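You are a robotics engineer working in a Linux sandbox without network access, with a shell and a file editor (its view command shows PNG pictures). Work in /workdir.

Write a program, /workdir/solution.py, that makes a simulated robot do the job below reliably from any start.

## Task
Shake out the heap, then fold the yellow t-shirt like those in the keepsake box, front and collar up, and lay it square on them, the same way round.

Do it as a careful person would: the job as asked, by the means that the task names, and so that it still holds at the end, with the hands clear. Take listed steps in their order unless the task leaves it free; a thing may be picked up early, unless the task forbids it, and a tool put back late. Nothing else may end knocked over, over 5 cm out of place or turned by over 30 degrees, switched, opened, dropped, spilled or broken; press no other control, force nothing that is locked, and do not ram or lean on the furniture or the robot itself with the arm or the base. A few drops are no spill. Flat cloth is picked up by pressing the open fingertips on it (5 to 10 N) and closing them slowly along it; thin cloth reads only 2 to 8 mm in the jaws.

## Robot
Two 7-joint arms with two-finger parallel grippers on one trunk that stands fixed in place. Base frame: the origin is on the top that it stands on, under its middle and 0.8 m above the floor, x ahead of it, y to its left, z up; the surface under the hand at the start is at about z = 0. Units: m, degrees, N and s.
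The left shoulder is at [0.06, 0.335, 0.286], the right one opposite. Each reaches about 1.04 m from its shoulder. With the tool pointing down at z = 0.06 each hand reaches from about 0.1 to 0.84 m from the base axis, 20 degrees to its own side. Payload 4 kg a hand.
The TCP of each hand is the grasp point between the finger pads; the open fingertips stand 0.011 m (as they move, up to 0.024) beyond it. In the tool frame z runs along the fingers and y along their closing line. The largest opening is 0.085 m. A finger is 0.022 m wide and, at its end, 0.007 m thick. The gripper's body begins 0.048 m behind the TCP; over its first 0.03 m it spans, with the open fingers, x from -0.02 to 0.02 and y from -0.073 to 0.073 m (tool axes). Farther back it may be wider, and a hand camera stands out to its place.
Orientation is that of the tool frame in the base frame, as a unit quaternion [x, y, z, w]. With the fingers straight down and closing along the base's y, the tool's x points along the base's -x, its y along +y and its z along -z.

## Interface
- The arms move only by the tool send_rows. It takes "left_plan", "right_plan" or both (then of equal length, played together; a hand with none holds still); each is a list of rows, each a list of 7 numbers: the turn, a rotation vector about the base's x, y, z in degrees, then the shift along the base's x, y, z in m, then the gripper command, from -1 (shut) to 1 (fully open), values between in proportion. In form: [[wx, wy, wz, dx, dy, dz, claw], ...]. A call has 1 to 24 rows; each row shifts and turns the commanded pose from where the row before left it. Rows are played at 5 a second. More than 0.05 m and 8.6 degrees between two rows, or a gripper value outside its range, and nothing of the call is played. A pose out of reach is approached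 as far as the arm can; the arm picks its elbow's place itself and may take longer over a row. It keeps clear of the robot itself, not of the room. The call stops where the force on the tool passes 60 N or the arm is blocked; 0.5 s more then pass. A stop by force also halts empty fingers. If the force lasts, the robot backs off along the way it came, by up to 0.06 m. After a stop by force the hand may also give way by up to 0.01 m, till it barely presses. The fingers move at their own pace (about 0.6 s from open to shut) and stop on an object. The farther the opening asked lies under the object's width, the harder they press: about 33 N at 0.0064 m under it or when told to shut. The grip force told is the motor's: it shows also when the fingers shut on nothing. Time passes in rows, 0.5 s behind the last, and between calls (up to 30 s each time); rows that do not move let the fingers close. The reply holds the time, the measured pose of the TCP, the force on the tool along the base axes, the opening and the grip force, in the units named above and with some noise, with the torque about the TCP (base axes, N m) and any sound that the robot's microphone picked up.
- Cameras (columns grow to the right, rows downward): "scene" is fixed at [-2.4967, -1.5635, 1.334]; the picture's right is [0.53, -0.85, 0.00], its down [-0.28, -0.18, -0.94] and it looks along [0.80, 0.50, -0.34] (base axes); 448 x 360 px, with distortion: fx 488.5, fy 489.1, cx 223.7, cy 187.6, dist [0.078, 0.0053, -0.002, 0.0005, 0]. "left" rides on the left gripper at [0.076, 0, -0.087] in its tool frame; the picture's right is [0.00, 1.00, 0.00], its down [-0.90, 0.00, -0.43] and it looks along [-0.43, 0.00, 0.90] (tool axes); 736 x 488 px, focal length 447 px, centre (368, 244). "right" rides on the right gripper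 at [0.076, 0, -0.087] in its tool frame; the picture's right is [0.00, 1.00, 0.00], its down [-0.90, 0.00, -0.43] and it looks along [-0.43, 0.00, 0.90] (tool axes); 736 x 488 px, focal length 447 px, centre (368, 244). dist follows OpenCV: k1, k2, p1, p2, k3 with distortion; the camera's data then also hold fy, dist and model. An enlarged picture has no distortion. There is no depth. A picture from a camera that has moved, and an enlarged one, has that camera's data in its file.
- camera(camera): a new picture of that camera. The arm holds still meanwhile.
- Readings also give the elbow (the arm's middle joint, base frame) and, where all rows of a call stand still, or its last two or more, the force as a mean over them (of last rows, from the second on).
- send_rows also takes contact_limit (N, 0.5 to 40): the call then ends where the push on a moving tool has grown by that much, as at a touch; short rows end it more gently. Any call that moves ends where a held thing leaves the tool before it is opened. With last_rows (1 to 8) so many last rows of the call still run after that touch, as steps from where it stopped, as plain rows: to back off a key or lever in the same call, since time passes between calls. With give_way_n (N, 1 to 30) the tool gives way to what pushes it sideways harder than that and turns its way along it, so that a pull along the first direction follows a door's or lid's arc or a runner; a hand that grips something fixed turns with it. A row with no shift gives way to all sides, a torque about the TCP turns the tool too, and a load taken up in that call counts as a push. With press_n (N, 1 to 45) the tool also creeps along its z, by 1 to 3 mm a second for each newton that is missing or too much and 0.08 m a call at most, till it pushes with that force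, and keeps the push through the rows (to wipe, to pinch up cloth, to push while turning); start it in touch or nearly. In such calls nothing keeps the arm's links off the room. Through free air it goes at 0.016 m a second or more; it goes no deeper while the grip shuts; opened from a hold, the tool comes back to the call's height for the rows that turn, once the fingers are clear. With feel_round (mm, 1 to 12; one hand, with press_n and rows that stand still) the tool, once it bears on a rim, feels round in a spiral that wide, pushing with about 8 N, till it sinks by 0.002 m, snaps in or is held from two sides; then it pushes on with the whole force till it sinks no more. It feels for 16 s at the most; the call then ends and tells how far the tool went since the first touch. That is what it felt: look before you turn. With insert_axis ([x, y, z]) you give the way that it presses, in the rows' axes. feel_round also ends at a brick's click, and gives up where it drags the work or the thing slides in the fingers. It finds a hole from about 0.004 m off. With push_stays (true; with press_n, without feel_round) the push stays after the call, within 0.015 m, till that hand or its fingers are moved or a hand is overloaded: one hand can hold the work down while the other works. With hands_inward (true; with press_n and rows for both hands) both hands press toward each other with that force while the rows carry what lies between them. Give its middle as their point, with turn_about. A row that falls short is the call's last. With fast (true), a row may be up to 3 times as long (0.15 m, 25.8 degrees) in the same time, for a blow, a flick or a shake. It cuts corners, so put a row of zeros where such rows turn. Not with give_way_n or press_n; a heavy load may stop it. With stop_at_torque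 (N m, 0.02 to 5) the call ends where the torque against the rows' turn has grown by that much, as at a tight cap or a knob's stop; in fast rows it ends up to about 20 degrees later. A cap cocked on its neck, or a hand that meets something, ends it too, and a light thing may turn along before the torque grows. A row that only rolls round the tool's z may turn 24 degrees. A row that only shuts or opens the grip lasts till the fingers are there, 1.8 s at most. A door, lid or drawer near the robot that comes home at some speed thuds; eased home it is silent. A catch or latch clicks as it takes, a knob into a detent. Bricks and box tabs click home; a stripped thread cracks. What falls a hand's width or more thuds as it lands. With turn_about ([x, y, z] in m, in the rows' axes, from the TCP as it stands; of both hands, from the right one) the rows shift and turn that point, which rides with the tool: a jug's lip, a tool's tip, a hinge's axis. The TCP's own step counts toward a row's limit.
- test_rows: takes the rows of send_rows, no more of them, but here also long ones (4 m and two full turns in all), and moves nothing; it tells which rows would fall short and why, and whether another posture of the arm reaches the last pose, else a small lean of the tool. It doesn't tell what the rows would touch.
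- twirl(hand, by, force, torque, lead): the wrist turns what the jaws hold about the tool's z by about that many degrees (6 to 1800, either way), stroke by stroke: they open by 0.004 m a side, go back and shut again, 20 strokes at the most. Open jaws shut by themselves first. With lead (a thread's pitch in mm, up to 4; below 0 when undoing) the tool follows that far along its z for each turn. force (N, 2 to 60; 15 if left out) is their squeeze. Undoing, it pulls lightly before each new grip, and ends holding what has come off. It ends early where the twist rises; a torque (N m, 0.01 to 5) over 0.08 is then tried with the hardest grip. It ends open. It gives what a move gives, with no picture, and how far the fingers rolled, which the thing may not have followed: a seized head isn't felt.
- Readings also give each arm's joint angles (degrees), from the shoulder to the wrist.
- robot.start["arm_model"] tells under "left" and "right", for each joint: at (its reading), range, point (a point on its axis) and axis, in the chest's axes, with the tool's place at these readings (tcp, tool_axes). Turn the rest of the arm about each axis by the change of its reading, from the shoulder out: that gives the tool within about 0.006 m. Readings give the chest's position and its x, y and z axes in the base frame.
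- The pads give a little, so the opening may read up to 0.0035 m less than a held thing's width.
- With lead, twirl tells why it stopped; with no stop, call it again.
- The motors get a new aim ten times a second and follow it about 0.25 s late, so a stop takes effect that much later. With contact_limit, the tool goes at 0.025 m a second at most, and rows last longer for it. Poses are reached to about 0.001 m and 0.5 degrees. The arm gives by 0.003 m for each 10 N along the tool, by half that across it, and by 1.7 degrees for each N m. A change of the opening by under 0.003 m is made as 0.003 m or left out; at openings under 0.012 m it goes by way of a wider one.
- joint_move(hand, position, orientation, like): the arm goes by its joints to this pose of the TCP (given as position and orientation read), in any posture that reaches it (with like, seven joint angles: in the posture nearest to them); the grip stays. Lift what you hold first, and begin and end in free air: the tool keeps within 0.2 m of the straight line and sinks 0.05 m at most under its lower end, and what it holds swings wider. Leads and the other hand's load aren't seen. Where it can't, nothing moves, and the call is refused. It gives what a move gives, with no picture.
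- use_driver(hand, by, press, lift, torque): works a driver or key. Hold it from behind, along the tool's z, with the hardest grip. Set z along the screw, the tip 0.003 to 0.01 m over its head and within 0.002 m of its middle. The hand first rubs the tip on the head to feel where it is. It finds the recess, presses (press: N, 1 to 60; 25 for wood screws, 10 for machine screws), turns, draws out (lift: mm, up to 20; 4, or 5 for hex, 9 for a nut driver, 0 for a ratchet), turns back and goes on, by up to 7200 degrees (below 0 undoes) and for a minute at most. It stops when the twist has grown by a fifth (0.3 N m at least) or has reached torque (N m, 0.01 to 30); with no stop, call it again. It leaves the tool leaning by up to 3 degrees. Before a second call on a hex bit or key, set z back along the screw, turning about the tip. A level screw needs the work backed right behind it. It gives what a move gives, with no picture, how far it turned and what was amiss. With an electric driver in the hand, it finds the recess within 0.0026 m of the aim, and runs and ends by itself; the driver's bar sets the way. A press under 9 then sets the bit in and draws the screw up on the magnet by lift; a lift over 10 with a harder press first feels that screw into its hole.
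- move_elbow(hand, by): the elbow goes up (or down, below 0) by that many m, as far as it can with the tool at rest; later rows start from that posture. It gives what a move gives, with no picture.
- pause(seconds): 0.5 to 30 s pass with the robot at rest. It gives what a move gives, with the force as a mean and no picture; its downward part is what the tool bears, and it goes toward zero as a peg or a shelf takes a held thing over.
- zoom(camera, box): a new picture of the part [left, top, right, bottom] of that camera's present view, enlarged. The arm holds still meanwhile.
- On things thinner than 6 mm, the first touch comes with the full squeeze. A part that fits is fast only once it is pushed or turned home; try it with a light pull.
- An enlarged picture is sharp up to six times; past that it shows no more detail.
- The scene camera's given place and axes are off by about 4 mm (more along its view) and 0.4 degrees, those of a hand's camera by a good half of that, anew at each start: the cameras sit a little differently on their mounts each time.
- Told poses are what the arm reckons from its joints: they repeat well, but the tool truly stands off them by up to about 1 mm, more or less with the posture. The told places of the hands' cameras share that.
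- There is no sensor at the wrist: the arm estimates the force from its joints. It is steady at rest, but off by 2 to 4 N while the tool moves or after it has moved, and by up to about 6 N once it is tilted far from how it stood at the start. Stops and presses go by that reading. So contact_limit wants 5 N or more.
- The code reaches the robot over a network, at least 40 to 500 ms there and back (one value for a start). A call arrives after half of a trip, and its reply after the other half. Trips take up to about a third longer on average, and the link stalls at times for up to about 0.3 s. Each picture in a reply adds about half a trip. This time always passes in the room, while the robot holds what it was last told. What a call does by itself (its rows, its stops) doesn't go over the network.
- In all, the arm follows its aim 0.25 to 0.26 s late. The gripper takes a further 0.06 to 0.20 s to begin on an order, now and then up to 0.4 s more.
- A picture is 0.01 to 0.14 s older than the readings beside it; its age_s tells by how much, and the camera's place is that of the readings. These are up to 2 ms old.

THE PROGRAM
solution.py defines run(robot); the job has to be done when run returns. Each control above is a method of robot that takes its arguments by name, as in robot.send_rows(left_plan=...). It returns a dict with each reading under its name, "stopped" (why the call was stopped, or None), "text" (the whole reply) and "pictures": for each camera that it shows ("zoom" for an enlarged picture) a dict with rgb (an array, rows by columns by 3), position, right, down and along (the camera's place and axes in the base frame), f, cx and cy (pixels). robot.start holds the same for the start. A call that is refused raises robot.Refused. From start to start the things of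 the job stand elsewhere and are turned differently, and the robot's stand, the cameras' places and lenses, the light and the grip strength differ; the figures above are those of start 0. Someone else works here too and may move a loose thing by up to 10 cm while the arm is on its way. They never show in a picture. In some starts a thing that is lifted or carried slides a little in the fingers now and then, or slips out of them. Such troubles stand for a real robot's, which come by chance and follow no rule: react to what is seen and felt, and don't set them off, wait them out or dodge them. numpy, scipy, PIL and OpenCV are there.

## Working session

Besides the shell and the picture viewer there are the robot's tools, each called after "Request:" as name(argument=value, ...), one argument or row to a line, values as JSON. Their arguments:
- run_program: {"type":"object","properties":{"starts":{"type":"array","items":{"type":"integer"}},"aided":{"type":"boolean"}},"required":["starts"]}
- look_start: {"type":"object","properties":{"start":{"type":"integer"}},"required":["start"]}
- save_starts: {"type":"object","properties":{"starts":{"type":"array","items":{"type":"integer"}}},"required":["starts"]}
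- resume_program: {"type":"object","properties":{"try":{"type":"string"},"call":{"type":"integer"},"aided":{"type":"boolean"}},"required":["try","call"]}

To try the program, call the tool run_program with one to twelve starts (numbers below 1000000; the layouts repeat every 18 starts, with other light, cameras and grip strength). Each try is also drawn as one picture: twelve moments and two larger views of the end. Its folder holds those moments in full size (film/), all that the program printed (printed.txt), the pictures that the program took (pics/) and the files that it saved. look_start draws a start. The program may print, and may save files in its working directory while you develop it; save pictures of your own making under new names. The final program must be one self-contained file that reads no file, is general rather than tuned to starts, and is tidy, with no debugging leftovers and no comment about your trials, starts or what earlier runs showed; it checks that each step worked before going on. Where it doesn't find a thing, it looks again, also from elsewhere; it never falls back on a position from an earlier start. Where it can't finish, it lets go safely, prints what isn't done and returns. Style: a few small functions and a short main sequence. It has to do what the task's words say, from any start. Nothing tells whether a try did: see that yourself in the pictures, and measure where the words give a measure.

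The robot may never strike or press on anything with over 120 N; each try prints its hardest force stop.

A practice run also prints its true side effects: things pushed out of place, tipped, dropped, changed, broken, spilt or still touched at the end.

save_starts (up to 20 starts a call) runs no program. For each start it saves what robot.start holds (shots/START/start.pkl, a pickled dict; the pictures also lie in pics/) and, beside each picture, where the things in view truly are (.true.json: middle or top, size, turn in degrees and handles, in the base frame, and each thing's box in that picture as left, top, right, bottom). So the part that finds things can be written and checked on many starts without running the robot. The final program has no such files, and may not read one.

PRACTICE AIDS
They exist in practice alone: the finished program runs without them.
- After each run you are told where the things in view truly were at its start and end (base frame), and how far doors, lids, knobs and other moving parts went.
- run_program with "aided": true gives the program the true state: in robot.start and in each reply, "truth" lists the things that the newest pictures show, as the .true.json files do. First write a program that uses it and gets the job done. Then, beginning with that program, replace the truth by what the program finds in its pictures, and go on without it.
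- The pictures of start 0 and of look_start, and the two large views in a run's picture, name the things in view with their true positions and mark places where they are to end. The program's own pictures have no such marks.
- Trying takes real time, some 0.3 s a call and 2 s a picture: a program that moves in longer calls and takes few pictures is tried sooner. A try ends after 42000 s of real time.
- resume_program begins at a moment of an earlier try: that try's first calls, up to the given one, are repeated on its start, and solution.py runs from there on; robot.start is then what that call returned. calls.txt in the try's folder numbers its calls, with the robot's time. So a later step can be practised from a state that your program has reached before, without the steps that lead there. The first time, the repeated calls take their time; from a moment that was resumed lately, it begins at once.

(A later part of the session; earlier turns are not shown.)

View /workdir/my/a.png

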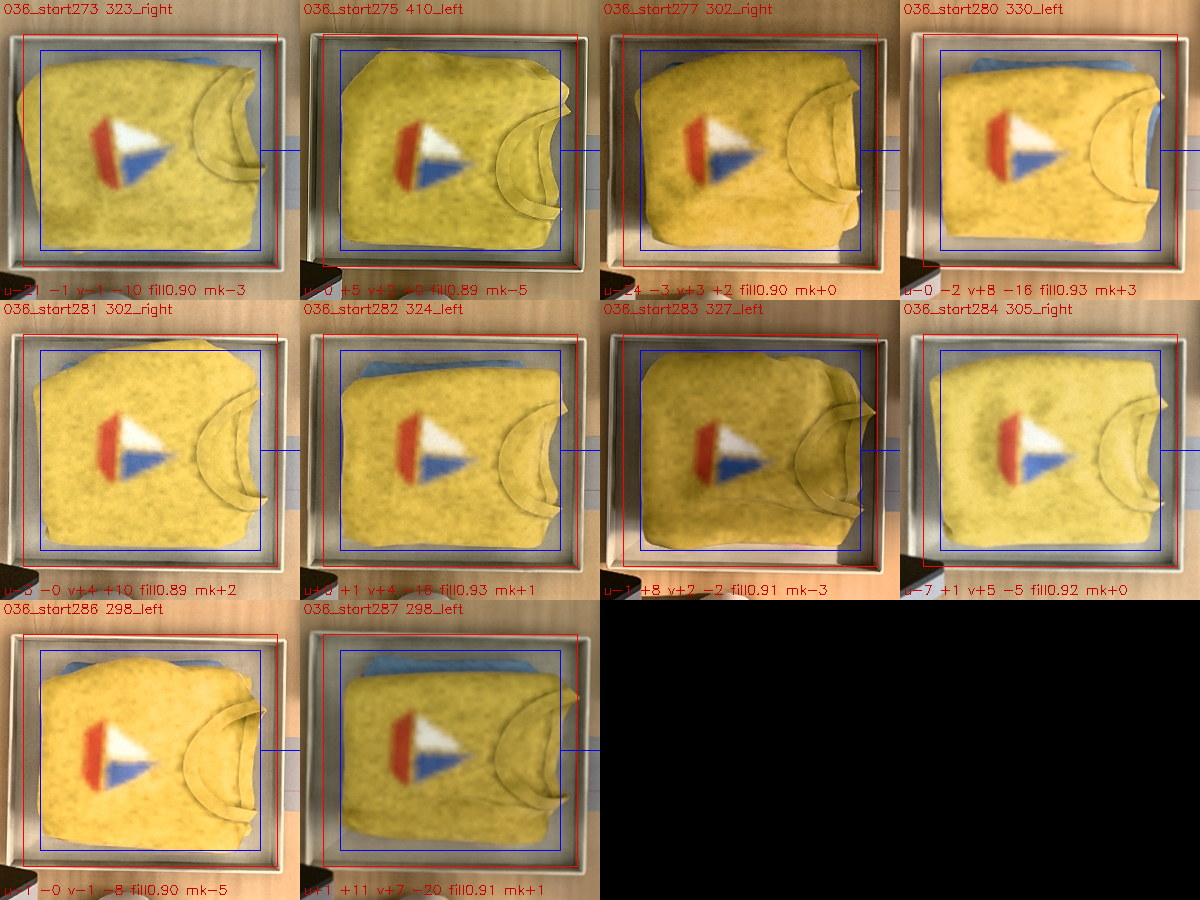

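```bash
cd /workdir && ls && wc -l p1_motion.py p2_vision.py p3_steps.py && cat mk2.sh && cat p1_motion.py
```

```text
axis.py
axis2.py
chk.py
chk35.py
crease.py
d0.py
d1.py
d2.py
d3.py
dev.py
diag.py
diag2.py
diag3.py
e1.py
e10.py
e11.py
e12.py
e13.py
e14.py
e15.py
e16.py
e17.py
e18.py
e19.py
e2.py
e20.py
e3.py
e4.py
e5.py
e6.py
e7.py
e8.py
e9.py
edges.py
expo.py
finals.py
flats.py
flats2.py
gaps.py
halves.py
huestat.py
kin.py
lays.py
lg.sh
lib.py
lowchk.py
lowv.py
markchk.py
mk.sh
mk2.sh
mont.py
my
names.py
off.py
off2.py
p1_motion.py
p2_vision.py
p3_steps.py
pics
pilev.py
post.py
regress.py
runs
scat.py
seg2.py
segchk.py
shots
sidechk.py
slv.py
solution.py
ss.py
st.py
start0
sumr.sh
t.py
t2.py
tops.py
view.py
  200 p1_motion.py
  301 p2_vision.py
  363 p3_steps.py
  864 total
#!/bin/bash
cat p1_motion.py p2_vision.py p3_steps.py > solution.py
if [ -n "$1" ]; then cat dev.py "$@" >> solution.py; fi
python3 -c "import ast;ast.parse(open('solution.py').read())"
"""Shake out the yellow t-shirt, fold it like those in the keepsake box and lay it on them.

All places are in the work frame: the base frame, turned half round if need be, so that the box is on
the left (+y) and the free table lies ahead (+x). A pose is [x, y, z, heading, lean x, lean y] of the
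shut fingertips: the jaws close square to the heading, and the lean tilts the fingers from straight down.
"""
import cv2
import numpy as np
from scipy.spatial.transform import Rotation

NEAR, FAR = BOTH = (1, -1)      # the arm beside the box and the other one; also the sign of their side
TIP = .0235                     # from the TCP to the shut fingertips
OPEN = .085
HELD = .001                     # the least jaw gap with cloth in it
HOME = {1: [10, 15, 0, 95, 0, 70, -10], -1: [0, -15, -160, 90, 0, 75, 0]}     # joint angles, by the way the robot faces
THIN = .009                     # the widest jaw gap on a single corner of the shirt
SPACE = .133                    # the least distance between the hands when one's camera points at the other
PATIENCE = 1500                 # no step is begun later than this many seconds


class Failed(Exception):
    """A step did not work."""


def unit(degrees):
    return np.array([np.cos(np.radians(degrees)), np.sin(np.radians(degrees))])


def bearing(v):
    return np.degrees(np.arctan2(v[1], v[0]))


def wrap(angle, period=360):
    return (angle + period / 2) % period - period / 2


def norm(v):
    return np.linalg.norm(v, axis=-1)


def pose(x, y, z, heading=0., lean=(0., 0.)):
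    return np.array([x, y, z, heading, *lean], float)


def attitude(p):
    return Rotation.from_rotvec([p[5], -p[4], 0], degrees=True) * Rotation.from_euler('xz', [180, p[3]], degrees=True)


def moved(p, up=0., back=0.):
    """The pose raised, and drawn back along the fingers."""
    return np.r_[p[:3] + [0, 0, up] - attitude(p).apply([0, 0, back]), p[3:]]


def eye_pose(eye, heading, pitch=0.):
    """The pose that has the hand's camera at eye, looking down and by pitch toward the heading."""
    p = pose(0, 0, 0, heading, unit(heading) * (25.5 + pitch))
    p[:3] = np.array(eye) - attitude(p).apply([.076, 0, -.087 - TIP])
    return p


# ---------------------------------------------------------------- the arms

class Arms:
    """Both arms and their cameras, in the work frame."""

    def __init__(self, robot):
        self.robot, self.state = robot, dict(robot.start)
        self.face(1)
        self.gap = {k: OPEN for k in BOTH}

    def face(self, ahead):
        self.ahead = ahead
        self.flip = np.array([ahead, ahead, 1.])
        self.name = {k: 'left' if k * ahead > 0 else 'right' for k in BOTH}
        self.shoulder = {k: np.array([.06 * ahead, .33 * k, .286]) for k in BOTH}

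    def read(self, k, what):
        return self.state[f'{self.name[k]}_{what}']

    def holds(self, k):
        return self.gap[k] == 0 and self.read(k, 'finger_gap') > HELD

    def pose(self, k):
        """The present pose, with the heading counted the way the wrist is wound."""
        turn = Rotation.from_matrix(np.diag(self.flip)) * Rotation.from_quat(self.read(k, 'orientation'))
        z = turn.apply([0, 0, 1])
        lean = unit(bearing(z)) * np.degrees(np.arctan2(norm(z[:2]), -z[2]))
        x = (Rotation.from_rotvec([-lean[1], lean[0], 0], degrees=True) * turn).apply([1, 0, 0])
        tip = self.flip * self.read(k, 'position') + TIP * z
        wound = bearing(tip - .33 * z - self.shoulder[k]) - self.read(k, 'joint angles')[6] * k * self.ahead
        return pose(*tip, wound + wrap(bearing(x) - wound), lean)

    def roomy(self, k, p, level_jaws=True):
        """The pose, leaned just enough to keep the wrist away from its own shoulder."""
        p, out = p.copy(), unit(bearing(p[:3] - self.shoulder[k]))
        if level_jaws:
            out = unit(p[3]) * np.sign(unit(p[3]) @ out)
        for _ in range(50):
            if norm(moved(p, back=.33)[:3] - self.shoulder[k]) < .27:
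                p[4:] -= out
        return p

    def rows(self, plans, **options):
        """Play rows of [turn, shift, jaw gap]; return why they were stopped, if they were."""
        for i in range(0, len(next(iter(plans.values()))), 24):
            args = {self.name[k] + '_plan': [[*(self.flip * r[:3]).tolist(), *(self.flip * r[3:6]).tolist(), float(2 * r[6] / OPEN - 1)]
                                             for r in plan[i:i + 24]] for k, plan in plans.items()}
            self.state.update(self.robot.send_rows(**args, **options))
            if self.state['stopped']:
                return self.state['stopped']

    def path(self, *ways, step=.045, sure=True, **options):
        """Move through the given {arm: pose}; if sure, fail unless the last is reached with all that was held."""
        now = {k: self.pose(k) for k in ways[0]}
        plans, held = {k: [] for k in now}, [k for k in BOTH if self.holds(k)]
        for goal in ways:
            change = [(norm((moved(goal[k], back=TIP) - moved(now[k], back=TIP))[:3]), goal[k] - now[k]) for k in now]
            n = int(np.ceil(max(max(far / step, (abs(d[3]) + norm(d[4:])) / 7.5, 1) for far, d in change)))
            for k in now:
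                line = [moved(p, back=TIP) for p in np.linspace(now[k], goal[k], n + 1)]
                plans[k] += [np.r_[(attitude(q) * attitude(p).inv()).as_rotvec(degrees=True), (q - p)[:3], self.gap[k]]
                             for p, q in zip(line, line[1:])]
            now = goal
        stopped = self.rows(plans, **options)
        for k in now:
            if self.read(k, 'elbow')[2] < .22:
                self.state.update(self.robot.move_elbow(hand=self.name[k], by=.15))
        if sure and not all(self.holds(k) for k in held):
            raise Failed('the shirt slipped out of a hand')
        if sure and max(norm((self.pose(k) - now[k])[:3]) for k in now) > .015:
            raise Failed(f'a move fell short ({stopped or "out of reach"})')

    def shake(self, hands, height, times=2):
        beat = np.zeros((4, 7))
        beat[0, 5], beat[2, 5] = height, -height
        self.rows({k: np.tile(beat, (times, 1)) for k in hands}, fast=True)
        if not all(self.holds(k) for k in hands):
            raise Failed('the shirt was shaken out of a hand')

    def jaws(self, hands, gap, n=5, on_top=False):
        """Bring the jaws to gap over n rows; on_top keeps the fingertips at their level meanwhile."""
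        plans = {}
        for k in hands:
            gaps = np.r_[np.linspace(self.gap[k], gap, n + 1), gap]
            rise = np.diff([tip_drop(self.pose(k), g) * on_top for g in gaps])
            rock = [1.2 * (-1) ** i * (i < n // 2 * 2) for i in range(n + 1)]       # rows that move keep their pace
            plans[k] = [np.array([0, 0, w, 0, 0, dz, g]) for w, dz, g in zip(rock, rise, gaps[1:])]
            self.gap[k] = gap
        self.rows(plans)

    def look(self, k):
        picture = dict(self.robot.camera(camera=self.name[k])['pictures'][self.name[k]])
        for key in ('position', 'right', 'down', 'along'):
            picture[key] = self.flip * picture[key]
        return picture

    def posture(self, k, angles):
        """Go to these joint angles."""
        model = self.robot.start['arm_model'][self.name[k]]
        turn, shift = Rotation.identity(), np.array(self.robot.start['chest position'])
        for point, axis, by in zip(model['point'], model['axis'], np.subtract(angles, model['at'])):
            joint = Rotation.from_rotvec(np.array(axis) / norm(axis) * by, degrees=True)
            shift, turn = shift + turn.apply(point - joint.apply(point)), turn * joint
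        tool = turn * Rotation.from_matrix(np.transpose(model['tool_axes']))
        self.state.update(self.robot.joint_move(hand=self.name[k], position=(turn.apply(model['tcp']) + shift).tolist(),
                                                orientation=tool.as_quat().tolist(), like=[float(a) for a in angles]))


def tip_drop(p, gap):
    """How far the lowest edge of the fingers lies below the pose's point at this jaw gap."""
    z = .024 - .013 * (gap / OPEN) ** 2.2 - TIP
    return -attitude(p).apply([[x, y, z] for x in (-.011, .011) for y in (-gap / 2 - .004, gap / 2 + .004)])[:, 2].min()


def hover(arms, spots, gap):
    """Bring the hands over these poses, the jaws at gap."""
    arms.gap.update({k: gap for k in spots})
    arms.path({k: np.r_[p[:2] + .3 * (arms.pose(k) - p)[:2], p[2] + .14, p[3:]] for k, p in spots.items()},
              {k: moved(p, .04) for k, p in spots.items()})


def pinch(arms, spots, least=0.):
    """Press the open fingertips on the cloth at these poses and shut them along it, until each has enough of it."""
    gap = max(arms.gap[k] for k in spots)
    for sink, share in ((.001, 1), (.0022, .8), (.003, 0)):
        arms.path(*[{k: moved(p, tip_drop(p, gap) + up) for k, p in spots.items()} for up in (.008, -sink)])
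        arms.jaws(spots, 0, 10 if least else 6, on_top=True)
        spots = {k: p for k, p in spots.items() if arms.read(k, 'finger_gap') < max(HELD, share * least)}
        if not spots:
            return
        arms.jaws(spots, gap, 4, on_top=True)
    raise Failed('the fingers did not get hold of the cloth')


def release(arms, hands, gap=.028):
    """Open a little and draw the fingers off the cloth."""
    here = {k: arms.pose(k) for k in hands}
    arms.gap.update({k: gap for k in hands})
    steps = ((0, .001), (0, .002), (0, .003), (.002, .014), (.005, .035), (.04, .08))
    arms.path(*[{k: moved(p, up, back) for k, p in here.items()} for up, back in steps], step=.03, sure=False)
```

```bash
cd /workdir && cat p2_vision.py
```

```text
# ---------------------------------------------------------------- seeing

class Frame:
    """A garment's place: u runs from the origin toward the collar, v to the left of that."""

    def __init__(self, origin, turn, width=0., length=0., top=0.):
        self.origin, self.turn = np.array(origin, float), turn
        self.width, self.length, self.top = width, length, top

    def at(self, u, v):
        return self.origin + unit(self.turn) * u + unit(self.turn + 90) * v

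    def local(self, points):
        return (points - self.origin) @ unit(self.turn), (points - self.origin) @ unit(self.turn + 90)


def colours(picture):
    """Hue, saturation and brightness."""
    smooth = cv2.GaussianBlur(picture['rgb'].astype(np.float32) / 255, (0, 0), 1.2)
    return cv2.split(cv2.cvtColor(smooth, cv2.COLOR_RGB2HSV))


def table_colour(picture):
    """The hue and saturation of the wooden top where it is well lit but does not glare."""
    hue, saturation, value = colours(picture)
    wood = (hue > 15) & (hue < 45) & (saturation > .22) & (saturation < .55) & (value > .3) & (value < .97)
    if not wood.any():
        return 32., .4
    wood &= value >= np.median(value[wood])
    return np.percentile(hue[wood], 40), np.median(saturation[wood])


def yellow(picture, margin=1.5):
    """What is deeper and yellower than the table.

    Pale or glaring parts whose hue is margin beyond the table's go to the side that they join smoothly.
    """
    hue, saturation, value = colours(picture)
    wood_hue, wood_saturation = table_colour(picture)
    likely = (hue > wood_hue + 2.2 + 6.5 * saturation) & (hue < 62) & (saturation > .35) & (value > .24)
    likely &= np.where(value > .975, hue * saturation > 1.4 * wood_hue * wood_saturation, hue < wood_hue + np.maximum(18, 38 * saturation))
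    sure = likely & (saturation > min(.56, .78 * np.median(np.r_[0, saturation[likely]])))
    sure = cv2.morphologyEx(sure.astype(np.uint8), cv2.MORPH_OPEN, np.ones((3, 3), np.uint8)) > 0
    glare = (hue > wood_hue + margin) & (hue < 62) & (saturation > .12) & (value > .85)
    sides = np.where(sure, 2, 1 - cv2.dilate((likely | glare).astype(np.uint8), np.ones((5, 5)))).astype(np.int32)
    return sure | (cv2.watershed(cv2.GaussianBlur(picture['rgb'], (0, 0), .8), sides) == 2)


def patches(mask, least=400):
    """The connected parts of a mask with their holes filled, the largest first."""
    mask = cv2.morphologyEx(mask.astype(np.uint8), cv2.MORPH_OPEN, np.ones((3, 3), np.uint8))
    outlines = sorted(cv2.findContours(mask, cv2.RETR_EXTERNAL, cv2.CHAIN_APPROX_SIMPLE)[0], key=cv2.contourArea, reverse=True)
    return [cv2.drawContours(np.zeros_like(mask), [c], 0, 1, -1) > 0 for c in outlines if cv2.contourArea(c) > least]


def rays(picture, mask):
    row, column = np.nonzero(mask)
    return (picture['along'] + np.outer((column - picture['cx']) / picture['f'], picture['right'])
            + np.outer((row - picture['cy']) / picture['f'], picture['down']))


def on_level(picture, mask, z):
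    """Where the mask's pixels lie if they are at height z."""
    d = rays(picture, mask)
    return picture['position'][:2] + d[:, :2] * (z - picture['position'][2]) / d[:, 2:]


def pixel_area(picture, z):
    return ((picture['position'][2] - z) / picture['f']) ** 2


def crossing(eyes, directions):
    """The point nearest to all these lines of sight."""
    across = [np.eye(3) - np.outer(d, d) / (d @ d) for d in directions]
    return np.linalg.solve(sum(across), sum(a @ eye for a, eye in zip(across, eyes)))


class Cloth:
    """The yellow shirt as seen from above: the points that it covers, and those of the print on its front."""

    def __init__(self, picture, z, margin=1.5):
        hue, saturation, value = colours(picture)
        mask = yellow(picture, margin)
        whole = next((patch for patch in patches(mask) if mask[patch].mean() > .6), np.zeros_like(mask))
        coloured = (abs(hue - 48) > 28) & (saturation > .22) & (value > .25)
        self.points, self.mark = on_level(picture, whole, z), on_level(picture, whole & coloured, z)
        self.cell = pixel_area(picture, z)
        self.area = self.cell * len(self.points)
        self.front_up = self.cell * len(self.mark) > 4e-4


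def extent(along, across, at, half=.004):
    """The least and greatest of 'along' among the points where 'across' is near 'at'."""
    cut = along[abs(across - at) < half]
    if not len(cut):
        raise Failed('the shirt does not have the expected shape')
    return np.array([cut.min(), cut.max()])


def straight(x, y):
    """The angle and height of the long line that most of the points lie on."""
    i, j = np.triu_indices(len(x), len(x) * 2 // 3)
    rise = (y[j] - y[i]) / (x[j] - x[i])
    height = y[i] - rise * x[i]
    best = np.minimum(abs(y - height[:, None] - np.outer(rise, x)), .004).sum(1).argmin()
    return np.degrees(np.arctan(rise[best])), height[best]


def near_edge(cloth, turn):
    """The frame on the middle of the cloth's straight edge that faces away from about this direction."""
    frame = Frame(cloth.points.mean(0), turn)
    for _ in range(2):
        u, v = frame.local(cloth.points)
        low, high = extent(v, u, np.percentile(u, 1) + .04)
        places = np.linspace(low + .02, high - .02, 25)
        angle, edge = straight(places, np.array([extent(u, v, x)[0] for x in places]))
        frame = Frame(frame.at(edge, 0), frame.turn - angle)
    u, v = frame.local(cloth.points)
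    sides = extent(v, u, .018)
    return Frame(frame.at(0, sides.mean()), frame.turn, np.ptp(sides), u.max())


def squarest_end(cloth, turns, depth):
    """Of the cloth's ends that face away from these directions, the squarest: its fill, width and direction."""
    def band(turn):
        u, v = Frame((0, 0), turn).local(cloth.points)
        v = v[u < np.percentile(u, .5) + depth]
        return cloth.cell * len(v) / (np.ptp(v) * depth), np.ptp(v), turn
    return max(map(band, turns))


def find_hem(cloth, pile, depth=.1):
    """The shirt's frame on the middle of its hem, if the hem end lies open toward the robot."""
    fill, width, turn = squarest_end(cloth, range(-40, 41, 2), depth)
    if fill < .85 or not 1.45 < width / pile.width < 1.95:
        return None
    frame = near_edge(cloth, turn)
    u, v = frame.local(cloth.points)
    sides = np.median([extent(v, u, x) for x in np.arange(.03, depth, .01)], axis=0)
    if frame.length > 1.13 * pile.length:
        return Frame(frame.at(0, sides.mean()), frame.turn, np.ptp(sides), frame.length)


def on_print(cloth, turn):
    """The frame on the middle of the print, which lies on the shirt's centre line."""
    frame = Frame((0, 0), turn)
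    return Frame(frame.at(*np.percentile(frame.local(cloth.mark), [.5, 99.5], axis=1).mean(0)), turn)


def flat_body(cloth, pile, askew):
    """The frame on the print, along the body and as long as from there to the shoulders.

    There is none unless the shirt lies front up, at its full size and at most askew degrees off its hem.
    """
    hem = find_hem(cloth, pile)
    if not hem or not cloth.front_up or hem.length < 1.22 * hem.width:
        return None
    u, v = hem.local(cloth.points)
    places = np.linspace(.11, .41, 12) * hem.length
    sides = np.array([extent(v, u, x) for x in places])
    body = on_print(cloth, hem.turn)
    body.turn = bearing(body.origin - hem.at(places.mean(), sides.mean()))
    body.length = np.mean([extent(*body.local(cloth.points), k * pile.width / 2)[1] for k in BOTH])
    if np.ptp(sides[-1]) > .93 * hem.width and abs(body.turn - hem.turn) < askew:
        return body


def side_fold(cloth, body, pile):
    """The line of the far side fold, if the shirt has folded in half neatly.

    That is the frame between the places for the hands, and how far it lies from the middle of the shirt's length.
    """
    half = near_edge(cloth, 0)
    if not cloth.front_up or abs(half.length - pile.length - .005) > .02 or half.width < 1.5 * pile.width:
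        return None
    chest, middle = half.local(on_print(cloth, half.turn).origin)
    line = middle + .001 - pile.width / 2
    low, high = extent(*half.local(cloth.points), line) + [.021, -.021]
    if high > low + SPACE - .007:
        span = max(SPACE, min(high, chest + body.length - .009) - low)
        return Frame(half.at(low + span / 2, line), half.turn, length=span), low + (span - half.length) / 2


def inside(cloth, wish, radius=.03):
    """A point well within the cloth, near the wished one."""
    nearest = cloth.points[norm(cloth.points - wish).argmin()]
    return cloth.points[norm(cloth.points - nearest) < radius].mean(0)


def outermost(cloth):
    """The ends of both sleeves of a shirt that lies spread with its collar far."""
    return {k: cloth.points[np.argmax(cloth.points @ [.25, k])] for k in BOTH}


def sleeve_ends(cloth, pile, held=None):
    """The ends of both sleeves of a shirt that was laid by two far corners; held is the hand known to have had one.

    If the hem lies along the far side, these corners were the sleeves. Else they were a sleeve and a hem corner,
    which has the bay of the free sleeve's armpit beside it. In doubt the far hand had the sleeve, as it takes
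    the lowest end first.
    """
    points = cloth.points[::5]
    hull = cv2.convexHull(points.astype(np.float32))[:, 0]
    ends = {k: hull[np.argmax(hull @ [-.5, k])] for k in BOTH}
    aside = (hull - ends[NEAR]) @ unit(bearing(ends[FAR] - ends[NEAR]) + 90)
    free, aside = hull[aside > .09], aside[aside > .09]
    if not len(free):
        raise Failed('the shirt did not open')
    fill, width, _ = squarest_end(cloth, range(164, 197, 2), .09)
    if fill > .905 and width > 1.5 * pile.width:
        return ends

    def bay(k):
        return max(norm(points - p).min() for p in np.linspace(ends[k], free[norm(free - ends[k]).argmin()], 12))
    held = held or (NEAR if bay(FAR) > 3 * bay(NEAR) else FAR)
    return {held: ends[held], -held: free[np.argmax(norm(free - ends[held]) + .5 * aside)]}


def lowest_point(pictures, hook):
    """The lowest end of the shirt that hangs from hook, if it shows in these two views side by side."""
    eyes = [p['position'] for p in pictures]
    forward = np.r_[unit(bearing(eyes[1] - eyes[0]) + 90), 0]
    forward *= np.sign((hook - eyes[0]) @ forward)
    bottoms = []
    for picture, eye in zip(pictures, eyes):
        lobes = [patch for patch in patches(yellow(picture), 1500) if patch[:20].any() and patch[40:].any()]
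        if not lobes:
            return None
        d = rays(picture, np.any(lobes, axis=0))
        d *= ((hook - eye) @ forward) / (d @ forward)[:, None]
        bottoms.append(d[d[:, 2] < d[:, 2].min() + .015])
    side = np.sign(sum(2 * np.median(b[:, 0]) - b[:, 0].min() - b[:, 0].max() for b in bottoms))      # of two ends, the fuller
    return crossing(eyes, [b[side * b[:, 0] > (side * b[:, 0]).max() - .04].mean(0) for b in bottoms])


def pile_colour(picture):
    hue, saturation, value = colours(picture)
    return saturation * ((hue > 150) & (hue < 280) & (value > .25))


def find_pile(picture, z=.035):
    """The frame on the middle of the folded shirt in the box: a coloured oblong with the neck's notch at one end."""
    colour = pile_colour(picture)
    for least in (.32, .26, .2, .15, .1):
        for core in patches(colour > least, 8000):
            patch = max(patches(colour > .6 * np.median(colour[core])), key=lambda p: (p & core).sum())
            points = on_level(picture, patch, z)
            middle, size, angle = cv2.minAreaRect(points.astype(np.float32))
            cut_off = patch[[0, -1]].any() or patch[:, [0, -1]].any()
            if cut_off or not .14 < min(size) <= max(size) < .25 or len(points) * pixel_area(picture, z) < .85 * np.prod(size):
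                continue
            ends = [Frame(middle, wrap(angle + t)) for t in (0, 90, 180, 270)]
            notch = [np.dot([extent(*end.local(points), v)[1] for v in (-.04, 0, .04)], [.5, -1, .5]) for end in ends]
            if max(notch) > .003:
                collar = ends[np.argmax(notch)]
                length, width = np.ptp(collar.local(points), axis=1)
                return Frame(middle, collar.turn, width, length, z)


def free_limit(picture):
    """How far ahead the table is free."""
    hue, saturation, _ = colours(picture)
    bare = (abs(hue - table_colour(picture)[0] - 11) < 15) & (saturation > .2)
    x, y = on_level(picture, ~bare, .008).T
    counts, edges = np.histogram(x[(y > .05) & (y < .3)], np.arange(.3, .6, .005))
    taken = counts * pixel_area(picture, 0) > .4 * .25 * .005
    return edges[np.argmax(taken)] if taken.any() else edges[-1]


def roughness(picture, pile):
    """How sharply the brightness steps along lines across the plain part of the folded shirt, as it does at a crease."""
    size = pixel_area(picture, pile.top) ** .5
    plain = cv2.distanceTransform(yellow(picture).astype(np.uint8), cv2.DIST_L2, 3) * size > .011
    light, steps = np.log(picture['rgb'][..., :2].mean(2) + 5), []
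    for turn in range(0, 180, 10):
        along, across = Frame((0, 0), turn).local(np.mgrid[-20:21, -20:21].T * size)
        kernel = across * np.exp(-(across / .0016) ** 2 - (along / .012) ** 2)
        steps.append(abs(cv2.filter2D(light, -1, 2 * kernel / abs(kernel).sum()))[plain])
    u, v = pile.local(on_level(picture, plain, pile.top))
    return np.percentile(np.max(steps, axis=0)[u < .05 * (abs(v) > .068)], 99)


def fault(picture, pile):
    """What is wrong with the folded shirt on the pile, if anything."""
    cloth = Cloth(picture, pile.top + .012, 5)
    if not cloth.front_up:
        return 'its front does not show'
    size = np.array([pile.length, pile.width]) + .008
    low, high = np.percentile(pile.local(cloth.points), [.1, 99.9], axis=1)
    beyond = np.r_[high - size / 2, -low - size / 2]
    uncovered = sum(p.sum() for p in patches(pile_colour(picture) > .22, 1500)) * pixel_area(picture, pile.top)
    if beyond.max() > .014 or beyond.min() < -.017 or uncovered > .07 * np.prod(size):
        return 'it is not square on the pile'
    if abs(high - low - size).max() > .018 or cloth.area < .86 * np.prod(high - low):
        return 'it is not the shape of the others'
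    if abs(pile.local(on_print(cloth, pile.turn).origin)[1] - (low[1] + high[1]) / 2) > .016:
        return 'its collar is not in the middle'
    if roughness(picture, pile) > .11:
        return 'it is creased'
```

```bash
cd /workdir && cat p3_steps.py
```

```text
# ---------------------------------------------------------------- getting about and finding things

def beside(arms, k):
    """A high place from where the hand can pass round the outside of its own shoulder."""
    return pose(arms.shoulder[k][0] + .24, .48 * k, .36, 0)


def by_the_box(arms, place):
    return place[1] > .36 and place[0] < arms.shoulder[NEAR][0] + .23


def leave_box(arms):
    if by_the_box(arms, arms.pose(NEAR)):
        arms.path({NEAR: beside(arms, NEAR)})


def ready(arms):
    """Take up the posture that every step begins from: elbows high, and no joint near its end."""
    leave_box(arms)
    arms.path({k: pose(arms.shoulder[k][0] + .39, .27 * k, .28, 0) for k in BOTH}, sure=False)
    for k in BOTH:
        arms.posture(k, HOME[arms.ahead])


def turn_round(arms):
    """Swing both arms up over their shoulders to the table behind the robot."""
    arms.face(-1)
    for k in BOTH:
        for angles in ([0, 0, 0, 40, 0, 40, 0], [0, 0, -90, 30, 0, 40, 0], [0, 0, -160, 40, 0, 60, 0], HOME[-1]):
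            arms.posture(k, angles)


def find_box(arms):
    """Look on both sides of the robot for the folded shirts, and turn so that they lie on the left."""
    arms.path({k: pose(.38, .33 * k, .33, 0) for k in BOTH}, {k: beside(arms, k) for k in BOTH})
    for x, y in ((0, .55), (.1, .62), (-.08, .65), (.16, .52)):
        arms.path({k: eye_pose([x, y * k, .5], 0) for k in BOTH}, sure=False)
        left, right = (find_pile(arms.look(k)) for k in BOTH)
        if left or right:
            break
    arms.path({k: beside(arms, k) for k in BOTH})
    ready(arms)
    if not (left or right):
        raise Failed('the folded shirts in the box were not found')
    pile = left or Frame(-right.origin, wrap(right.turn + 180), right.width, right.length)
    if abs(pile.turn) > 35:
        raise Failed('the collars in the box point a way that the hands cannot lay')
    if not left:
        turn_round(arms)
    return pile


def over_pile(pile, dx=0., dy=0.):
    return eye_pose([*(pile.origin + [dx - .04, dy + .03]), .45], 0)


def measure_pile(arms, pile):
    """The pile's present place and height, from two views."""
    arms.path({NEAR: beside(arms, NEAR)})
    eyes, seen = [], []
    for offset in ((0, .08), (0, -.04), (.09, 0), (.09, .12), (-.06, .14), (-.06, .02)):
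        arms.path({NEAR: over_pile(pile, *offset)}, sure=False)
        picture = arms.look(NEAR)
        found = find_pile(picture)
        if found:
            eyes.append(picture['position'])
            seen.append(found)
        if len(seen) == 2:
            break
    arms.path({NEAR: beside(arms, NEAR)})
    if len(seen) < 2:
        raise Failed('the folded shirts in the box are no longer in view')
    rim = crossing(eyes, [np.r_[s.origin, s.top] - eye for s, eye in zip(seen, eyes)])
    return Frame(rim[:2], *np.mean([[s.turn, s.width, s.length] for s in seen], axis=0), rim[2] + .012)


def overview(arms, y=.07):
    """Take the hands out of the way and look down on the work area."""
    arms.gap = {k: OPEN for k in BOTH}
    leave_box(arms)
    arms.path({FAR: eye_pose([.26, y, .62], 90), NEAR: pose(arms.shoulder[NEAR][0] + .36, .46, .23, 0)})
    picture = arms.look(FAR)
    ready(arms)
    return picture


def find_shirt(arms, pile):
    """The yellow shirt, wherever it lies: in the work area, on the box, or out on the far side."""
    least = .4 * pile.width * pile.length
    cloth = Cloth(overview(arms), .006)
    if cloth.area < least or cloth.points[:, 1].max() > .4:
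        arms.path({NEAR: beside(arms, NEAR)}, {NEAR: over_pile(pile, .03, -.03)})
        cloth = max(cloth, Cloth(arms.look(NEAR), .05), key=lambda c: c.area)
        ready(arms)
    if cloth.area < least:
        cloth = Cloth(overview(arms, -.12), .006)
    if cloth.area < least:
        raise Failed('the yellow shirt was not found')
    return cloth


def carry(arms, hands, way, step=.03, **options):
    """Take both hands through the places of the way; hands(*place) gives their poses."""
    arms.path(*[hands(*place) for place in way], step=step, **options)


def put_down(arms):
    """Bring both hands back to the work area, and trail out on the table whatever is still held."""
    keeper = next((k for k in BOTH if arms.holds(k)), None)
    release(arms, [k for k in BOTH if k != keeper], .05)
    for k in sorted(BOTH, key=lambda k: (k == keeper, k)):
        here = arms.pose(k)
        way = [moved(here, max(0, (.39 if k == keeper else .3) - here[2]))]
        if by_the_box(arms, here):
            way.append(np.r_[arms.shoulder[NEAR][0] + .25, .45, .39, here[3:]])
        way.append(pose(.28, .07 - .12 * k, .39, 0) if k == keeper else pose(.34, .42 * k, .3, 0))
        arms.path(*[{k: arms.roomy(k, p, False)} for p in way], sure=False)
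    if keeper:
        arms.path({keeper: arms.roomy(keeper, pose(.26, .07 + .12 * keeper, .04, 0), False)}, sure=False)
        release(arms, [keeper], .05)


# ---------------------------------------------------------------- shaking out

def hook(arms, k, z):
    """Where one hand holds up the shirt for the other."""
    return arms.roomy(k, pose(.305, .03 - .02 * k, z, -75 * k, unit(-75 * k) * 60), False)


def side_view(k, x, y=.197):
    return pose(x, .03 + y * k, .25, -90 * k, (0, -90 * k))


def abreast(arms, span, heading, inward, y):
    """The poses of both hands holding the shirt stretched between them."""
    def hands(x, z, back=0., slack=0.):
        return {k: arms.roomy(k, pose(x, y + k * (span - slack) / 2, z, -heading * k, (-back, -inward * k)), False) for k in BOTH}
    return hands


def lay(arms, hands, start, drop, way, back=0., slack=0.):
    """Lower the hanging shirt at start while drawing it away from the robot (way 1) or toward it (-1), and let go."""
    end = start + way * (drop - .02)
    carry(arms, hands, [(start, drop + .012), (end - way * .55 * drop, .6 * drop - .018),
                        (end - way * .03, .042, back, slack), (end, .017, back, slack)], .035)
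    release(arms, BOTH)


def handhold(cloth):
    """Where to pick up a heap: by the wearer's right shoulder, if that can be told, it comes to lie front up."""
    return cloth.mark.mean(0) + .07 if cloth.front_up else cloth.points.mean(0) + [.05, 0]


def lift(arms, spot):
    """Pick the shirt up at this spot with the near hand."""
    above = arms.roomy(NEAR, pose(*spot, .06, bearing(spot - arms.shoulder[NEAR][:2])))
    if by_the_box(arms, spot):
        arms.path({NEAR: beside(arms, NEAR)})
    arms.path({FAR: side_view(FAR, .45, np.clip(.25 - spot[1], .197, .34))})
    hover(arms, {NEAR: above}, .05)
    arms.path({NEAR: moved(above, tip_drop(above, .05) - .062)}, contact_limit=8, sure=False)
    pinch(arms, {NEAR: moved(arms.pose(NEAR), -tip_drop(above, .05))})
    way = [above + [.04, 0, .1, 0, 0, 0]]
    if by_the_box(arms, spot):
        way = [moved(above, .32), beside(arms, NEAR) + [.01, -.02, .11, 0, 35, 15]]
    arms.path(*[{NEAR: p} for p in way + [hook(arms, NEAR, .53)]])


def take_lowest(arms, k):
    """Shake the hanging shirt and take its lowest end with the free hand k; return how far apart the hands then are."""
    for height in (.53, .44, .61, .53):
        arms.gap[k] = OPEN
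        arms.path({k: side_view(k, .45), -k: hook(arms, -k, height)})
        arms.shake([-k], .09)
        pictures = []
        for x in (.45, .32):
            arms.path({k: side_view(k, x)})
            pictures.append(arms.look(k))
        end = lowest_point(pictures, arms.pose(-k)[:3])
        if end is None or norm((end - arms.pose(-k)[:3])[:2]) > .14 or not .12 < height - end[2] < .48:
            continue
        holder = moved(arms.pose(-k), .22 - end[2])
        grasp = arms.roomy(k, pose(end[0], end[1] - .02 * k, .228, -90 * k, (0, -90 * k)), False)
        arms.path({k: moved(grasp, back=.12), -k: holder}, {k: grasp, -k: holder})
        arms.jaws([k], 0, 4)
        if arms.holds(k):
            return norm((arms.pose(NEAR) - arms.pose(FAR))[:3])
    raise Failed('the lowest end of the shirt was not caught')


def lay_by_corners(arms, pile, limit, by_corner):
    """Pass the shirt from hand to hand by its lowest end till it is held by opposite corners, and lay it out."""
    for passes, k in enumerate((FAR, NEAR) * 3, by_corner):
        span = take_lowest(arms, k)
        if passes and span > 1.76 * pile.length and max(arms.read(hand, 'finger_gap') for hand in BOTH) < THIN:
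            hands = abreast(arms, span - .035, 60, 50, .06)
            start = min(limit - .07, .41)
            arms.path(hands(start - .04, .345))
            return lay(arms, hands, start, .2, -1)
        arms.path(abreast(arms, .6 * span - .03, 60, 50, .03)(.3, .405))
        arms.jaws([-k], OPEN, 2)
    raise Failed('the shirt stayed tangled')


def lay_by_sleeves(arms, cloth, ends, limit):
    """Lift the shirt by both sleeves, shake it and lay it with the hem toward the robot."""
    spots = {}
    for k, end in ends.items():
        inward = bearing(inside(cloth, end, .04) - end)
        spot = inside(cloth, np.minimum(end + .013 * unit(inward), [limit - .042, 1]), .009)
        spots[k] = arms.roomy(k, pose(*spot, 0, wrap(inward + 70 * k, 180) - 70 * k))
    hover(arms, spots, .04)
    pinch(arms, spots)
    hands = abreast(arms, norm((spots[NEAR] - spots[FAR])[:2]) - .027, 90, 35, .06)
    arms.path({k: moved(p, .1) for k, p in spots.items()}, hands(.28, .4, 0, .1))
    arms.shake(BOTH, .08)
    arms.path(hands(.28, .4))
    arms.shake(BOTH, .07, 1)
    lay(arms, hands, min(limit - .33, .17), .25, 1, 20, .07)


def shake_out(arms, cloth, pile, limit, sleeve=None):
    """Lift the shirt, by this sleeve if one is given, shake it open and spread it with the hem toward the robot."""
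    by_sleeve = sleeve is not None
    lift(arms, inside(cloth, np.minimum(sleeve if by_sleeve else handhold(cloth), [limit - .1, 1])))
    lay_by_corners(arms, pile, limit, by_sleeve)
    cloth = find_shirt(arms, pile)
    lay_by_sleeves(arms, cloth, sleeve_ends(cloth, pile, NEAR if by_sleeve else None), limit)


def lay_by_hem(arms, cloth, pile, limit):
    """Lift the spread shirt by both hem corners, shake it and draw it out flat with the collar far."""
    shirt = find_hem(cloth, pile)
    if not shirt:
        raise Failed('the hem did not come to lie open')
    inset = shirt.width / 2 - .036
    u, v = shirt.local(cloth.points)
    spots = {k: arms.roomy(k, pose(*shirt.at(extent(u, v, k * inset)[0] + .017, k * inset), 0, shirt.turn, -10 * unit(shirt.turn)))
             for k in BOTH}
    hover(arms, spots, .03)
    pinch(arms, spots)
    end = np.clip(limit - .36, .09, .135)

    def hands(x, z, lean):
        return {k: arms.roomy(k, pose(x, .045 + k * (inset + .006), z, 0, (lean, 0))) for k in BOTH}
    carry(arms, hands, [(end + .1, .13, -10), (.38, .42, 30)], .045)
    arms.shake(BOTH, .09)
    carry(arms, hands, [(end + .37, .365, 15)], .03)
    carry(arms, hands, [(end + .33, .32, 10), (end + .19, .19, 0), (end + .05, .052, -10), (end + .02, .016, -13), (end, .008, -15)])
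    release(arms, BOTH)


# ---------------------------------------------------------------- folding

def fold_in_half(arms, cloth, body, pile, limit):
    """Lift the flat shirt at both side seams and lay it down again with its lower half underneath."""
    u, v = body.local(cloth.points)
    fold = u.max() - pile.length - .003
    sides = extent(v, u, fold - .03)
    source = Frame(body.at(fold, sides.mean()), body.turn)
    target = Frame([min(limit - .215, .28), .06 if arms.ahead > 0 else .16], 0)

    def hands(frame, u, z, pull=.005):
        inset = np.ptp(sides) / 2 - .018 + pull
        return {k: arms.roomy(k, pose(*frame.at(u, k * inset), z, frame.turn - 90 * k), False) for k in BOTH}
    hover(arms, hands(source, 0, 0, 0), .03)
    pinch(arms, hands(source, 0, 0, 0))
    carry(arms, hands, [(source, .02, .027), (source, .07, .1), (source, .12, .215), (target, .17, .215)], .035)
    carry(arms, hands, [(target, .17, .197), (target, .145, .162), (target, .05, .052), (target, .015, .023), (target, 0, .009)], .035)
    release(arms, BOTH)


def take_side_fold(arms, ridge):
    """Pinch up both ends of the side fold's line through all layers."""
    spots = {k: pose(*ridge.at(-k * ridge.length / 2, 0), 0, ridge.turn, (6 * k - 2) * unit(ridge.turn)) for k in BOTH}
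    hover(arms, spots, .05)
    pinch(arms, spots, .0048)


def lay_on_pile(arms, ridge, offset, pile):
    """Carry the half-folded shirt round to the pile and lay it there in an S, which folds both sides under."""
    take_side_fold(arms, ridge)
    edge, span, column = pile.width / 2, ridge.length + .004, arms.shoulder[NEAR][:2]

    def hands(at, z, turn, toward, lean, tilt=0.):
        near = pose(*(at - unit(turn) * span / 2), z + tilt, turn, unit(turn) * 8)
        while norm(moved(near, back=.33)[:3] - arms.shoulder[NEAR]) < .275:
            near += [*(.00013 * unit(turn)), 0, 0, *unit(turn)]
        far = pose(*(at + unit(turn) * span / 2 - unit(toward) * .004 * np.sin(np.radians(lean))), z, turn, unit(toward) * lean)
        return {NEAR: near, FAR: far}

    def over(v, z, toward, lean, u=0., tilt=0., twist=0.):
        far = pile.at(offset + u + span / 2, v) - column
        clear = bearing(far) + np.degrees(np.arcsin(min(.95, .128 / norm(far))))       # the far hand passes the near arm's column
        return pile.at(offset + u, v - .002), pile.top + z, pile.turn + twist, max(toward, clear * (z < .3)), lean, tilt
    carry(arms, hands, [(ridge.at(0, .012), .027, ridge.turn, 180, 8), (ridge.at(0, .03), .33, ridge.turn, 130, 30)], .025)
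    carry(arms, hands, [(column + [.27, -.05], .385, 0, 100, 60), (column + [.19, .15], .385, 0, 102, 75),
                        over(-.01, .337, 112, 75, .1), over(-.064, .313, 122, 75)], .045)
    arms.robot.pause(seconds=2)
    carry(arms, hands, [over(-.046, .282, 120, 76, .006, .01), over(edge + .01, edge + .05, 108, 85, .008, .018)], .012)
    carry(arms, hands, [over(edge - .015, edge + .045, 110, 82, .008, .018), over(.037, .103, 114, 76, .005, .01),
                        over(-.024, .042, 122, 62, twist=1), over(.034 - edge, .025, 128, 55, twist=2),
                        over(.023 - edge, .015, 130, 52, twist=2)], .015, sure=False)
    release(arms, BOTH)
    arms.gap = {k: OPEN for k in BOTH}
    arms.path({FAR: pose(column[0] + .26, .15, .25, 0, (0, 30)), NEAR: over_pile(pile)}, sure=False)


def fold(arms, pile, limit):
    """Draw the spread shirt flat, fold it and lay it on the pile; return what is wrong with it there, if anything.

    While it comes out askew it is spread anew; if face down, with its sleeves changed over.
    """
    for askew in (4.5, 5, 5.5, 6, 7):
        lay_by_hem(arms, find_shirt(arms, pile), pile, limit)
        cloth = find_shirt(arms, pile)
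        body = flat_body(cloth, pile, askew)
        if body:
            fold_in_half(arms, cloth, body, pile, limit)
            pile = measure_pile(arms, pile)
            cloth = find_shirt(arms, pile)
            line = side_fold(cloth, body, pile)
            if line:
                lay_on_pile(arms, *line, pile)
                return fault(arms.look(NEAR), pile)
        if arms.state['t'] > PATIENCE:
            break
        if cloth.front_up:
            lay_by_sleeves(arms, cloth, outermost(cloth), limit)
        else:
            shake_out(arms, cloth, pile, limit, outermost(cloth)[FAR])
    raise Failed('the shirt would not lie flat')


# ---------------------------------------------------------------- the job

def work(arms, pile):
    """Shake out and fold the shirt till it lies neatly on the pile; return what is still amiss, if anything."""
    limit = free_limit(overview(arms))
    while arms.state['t'] < PATIENCE:
        try:
            shake_out(arms, find_shirt(arms, pile), pile, limit)
            amiss = fold(arms, pile, limit)
            if not amiss or arms.state['t'] > .6 * PATIENCE:
                return amiss
            print('Doing it again, because', amiss)
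        except Failed as why:
            print('Trying again, because', why)
            put_down(arms)
    return 'it would not lie flat and fold neatly'


def run(robot):
    arms = Arms(robot)
    try:
        amiss = work(arms, find_box(arms))
    except (Failed, robot.Refused) as why:
        amiss = why
        put_down(arms)
    print(f'Not done: the yellow t-shirt is not neatly folded on the pile, because {amiss}.' if amiss
          else 'The yellow t-shirt lies folded on the pile.')
```

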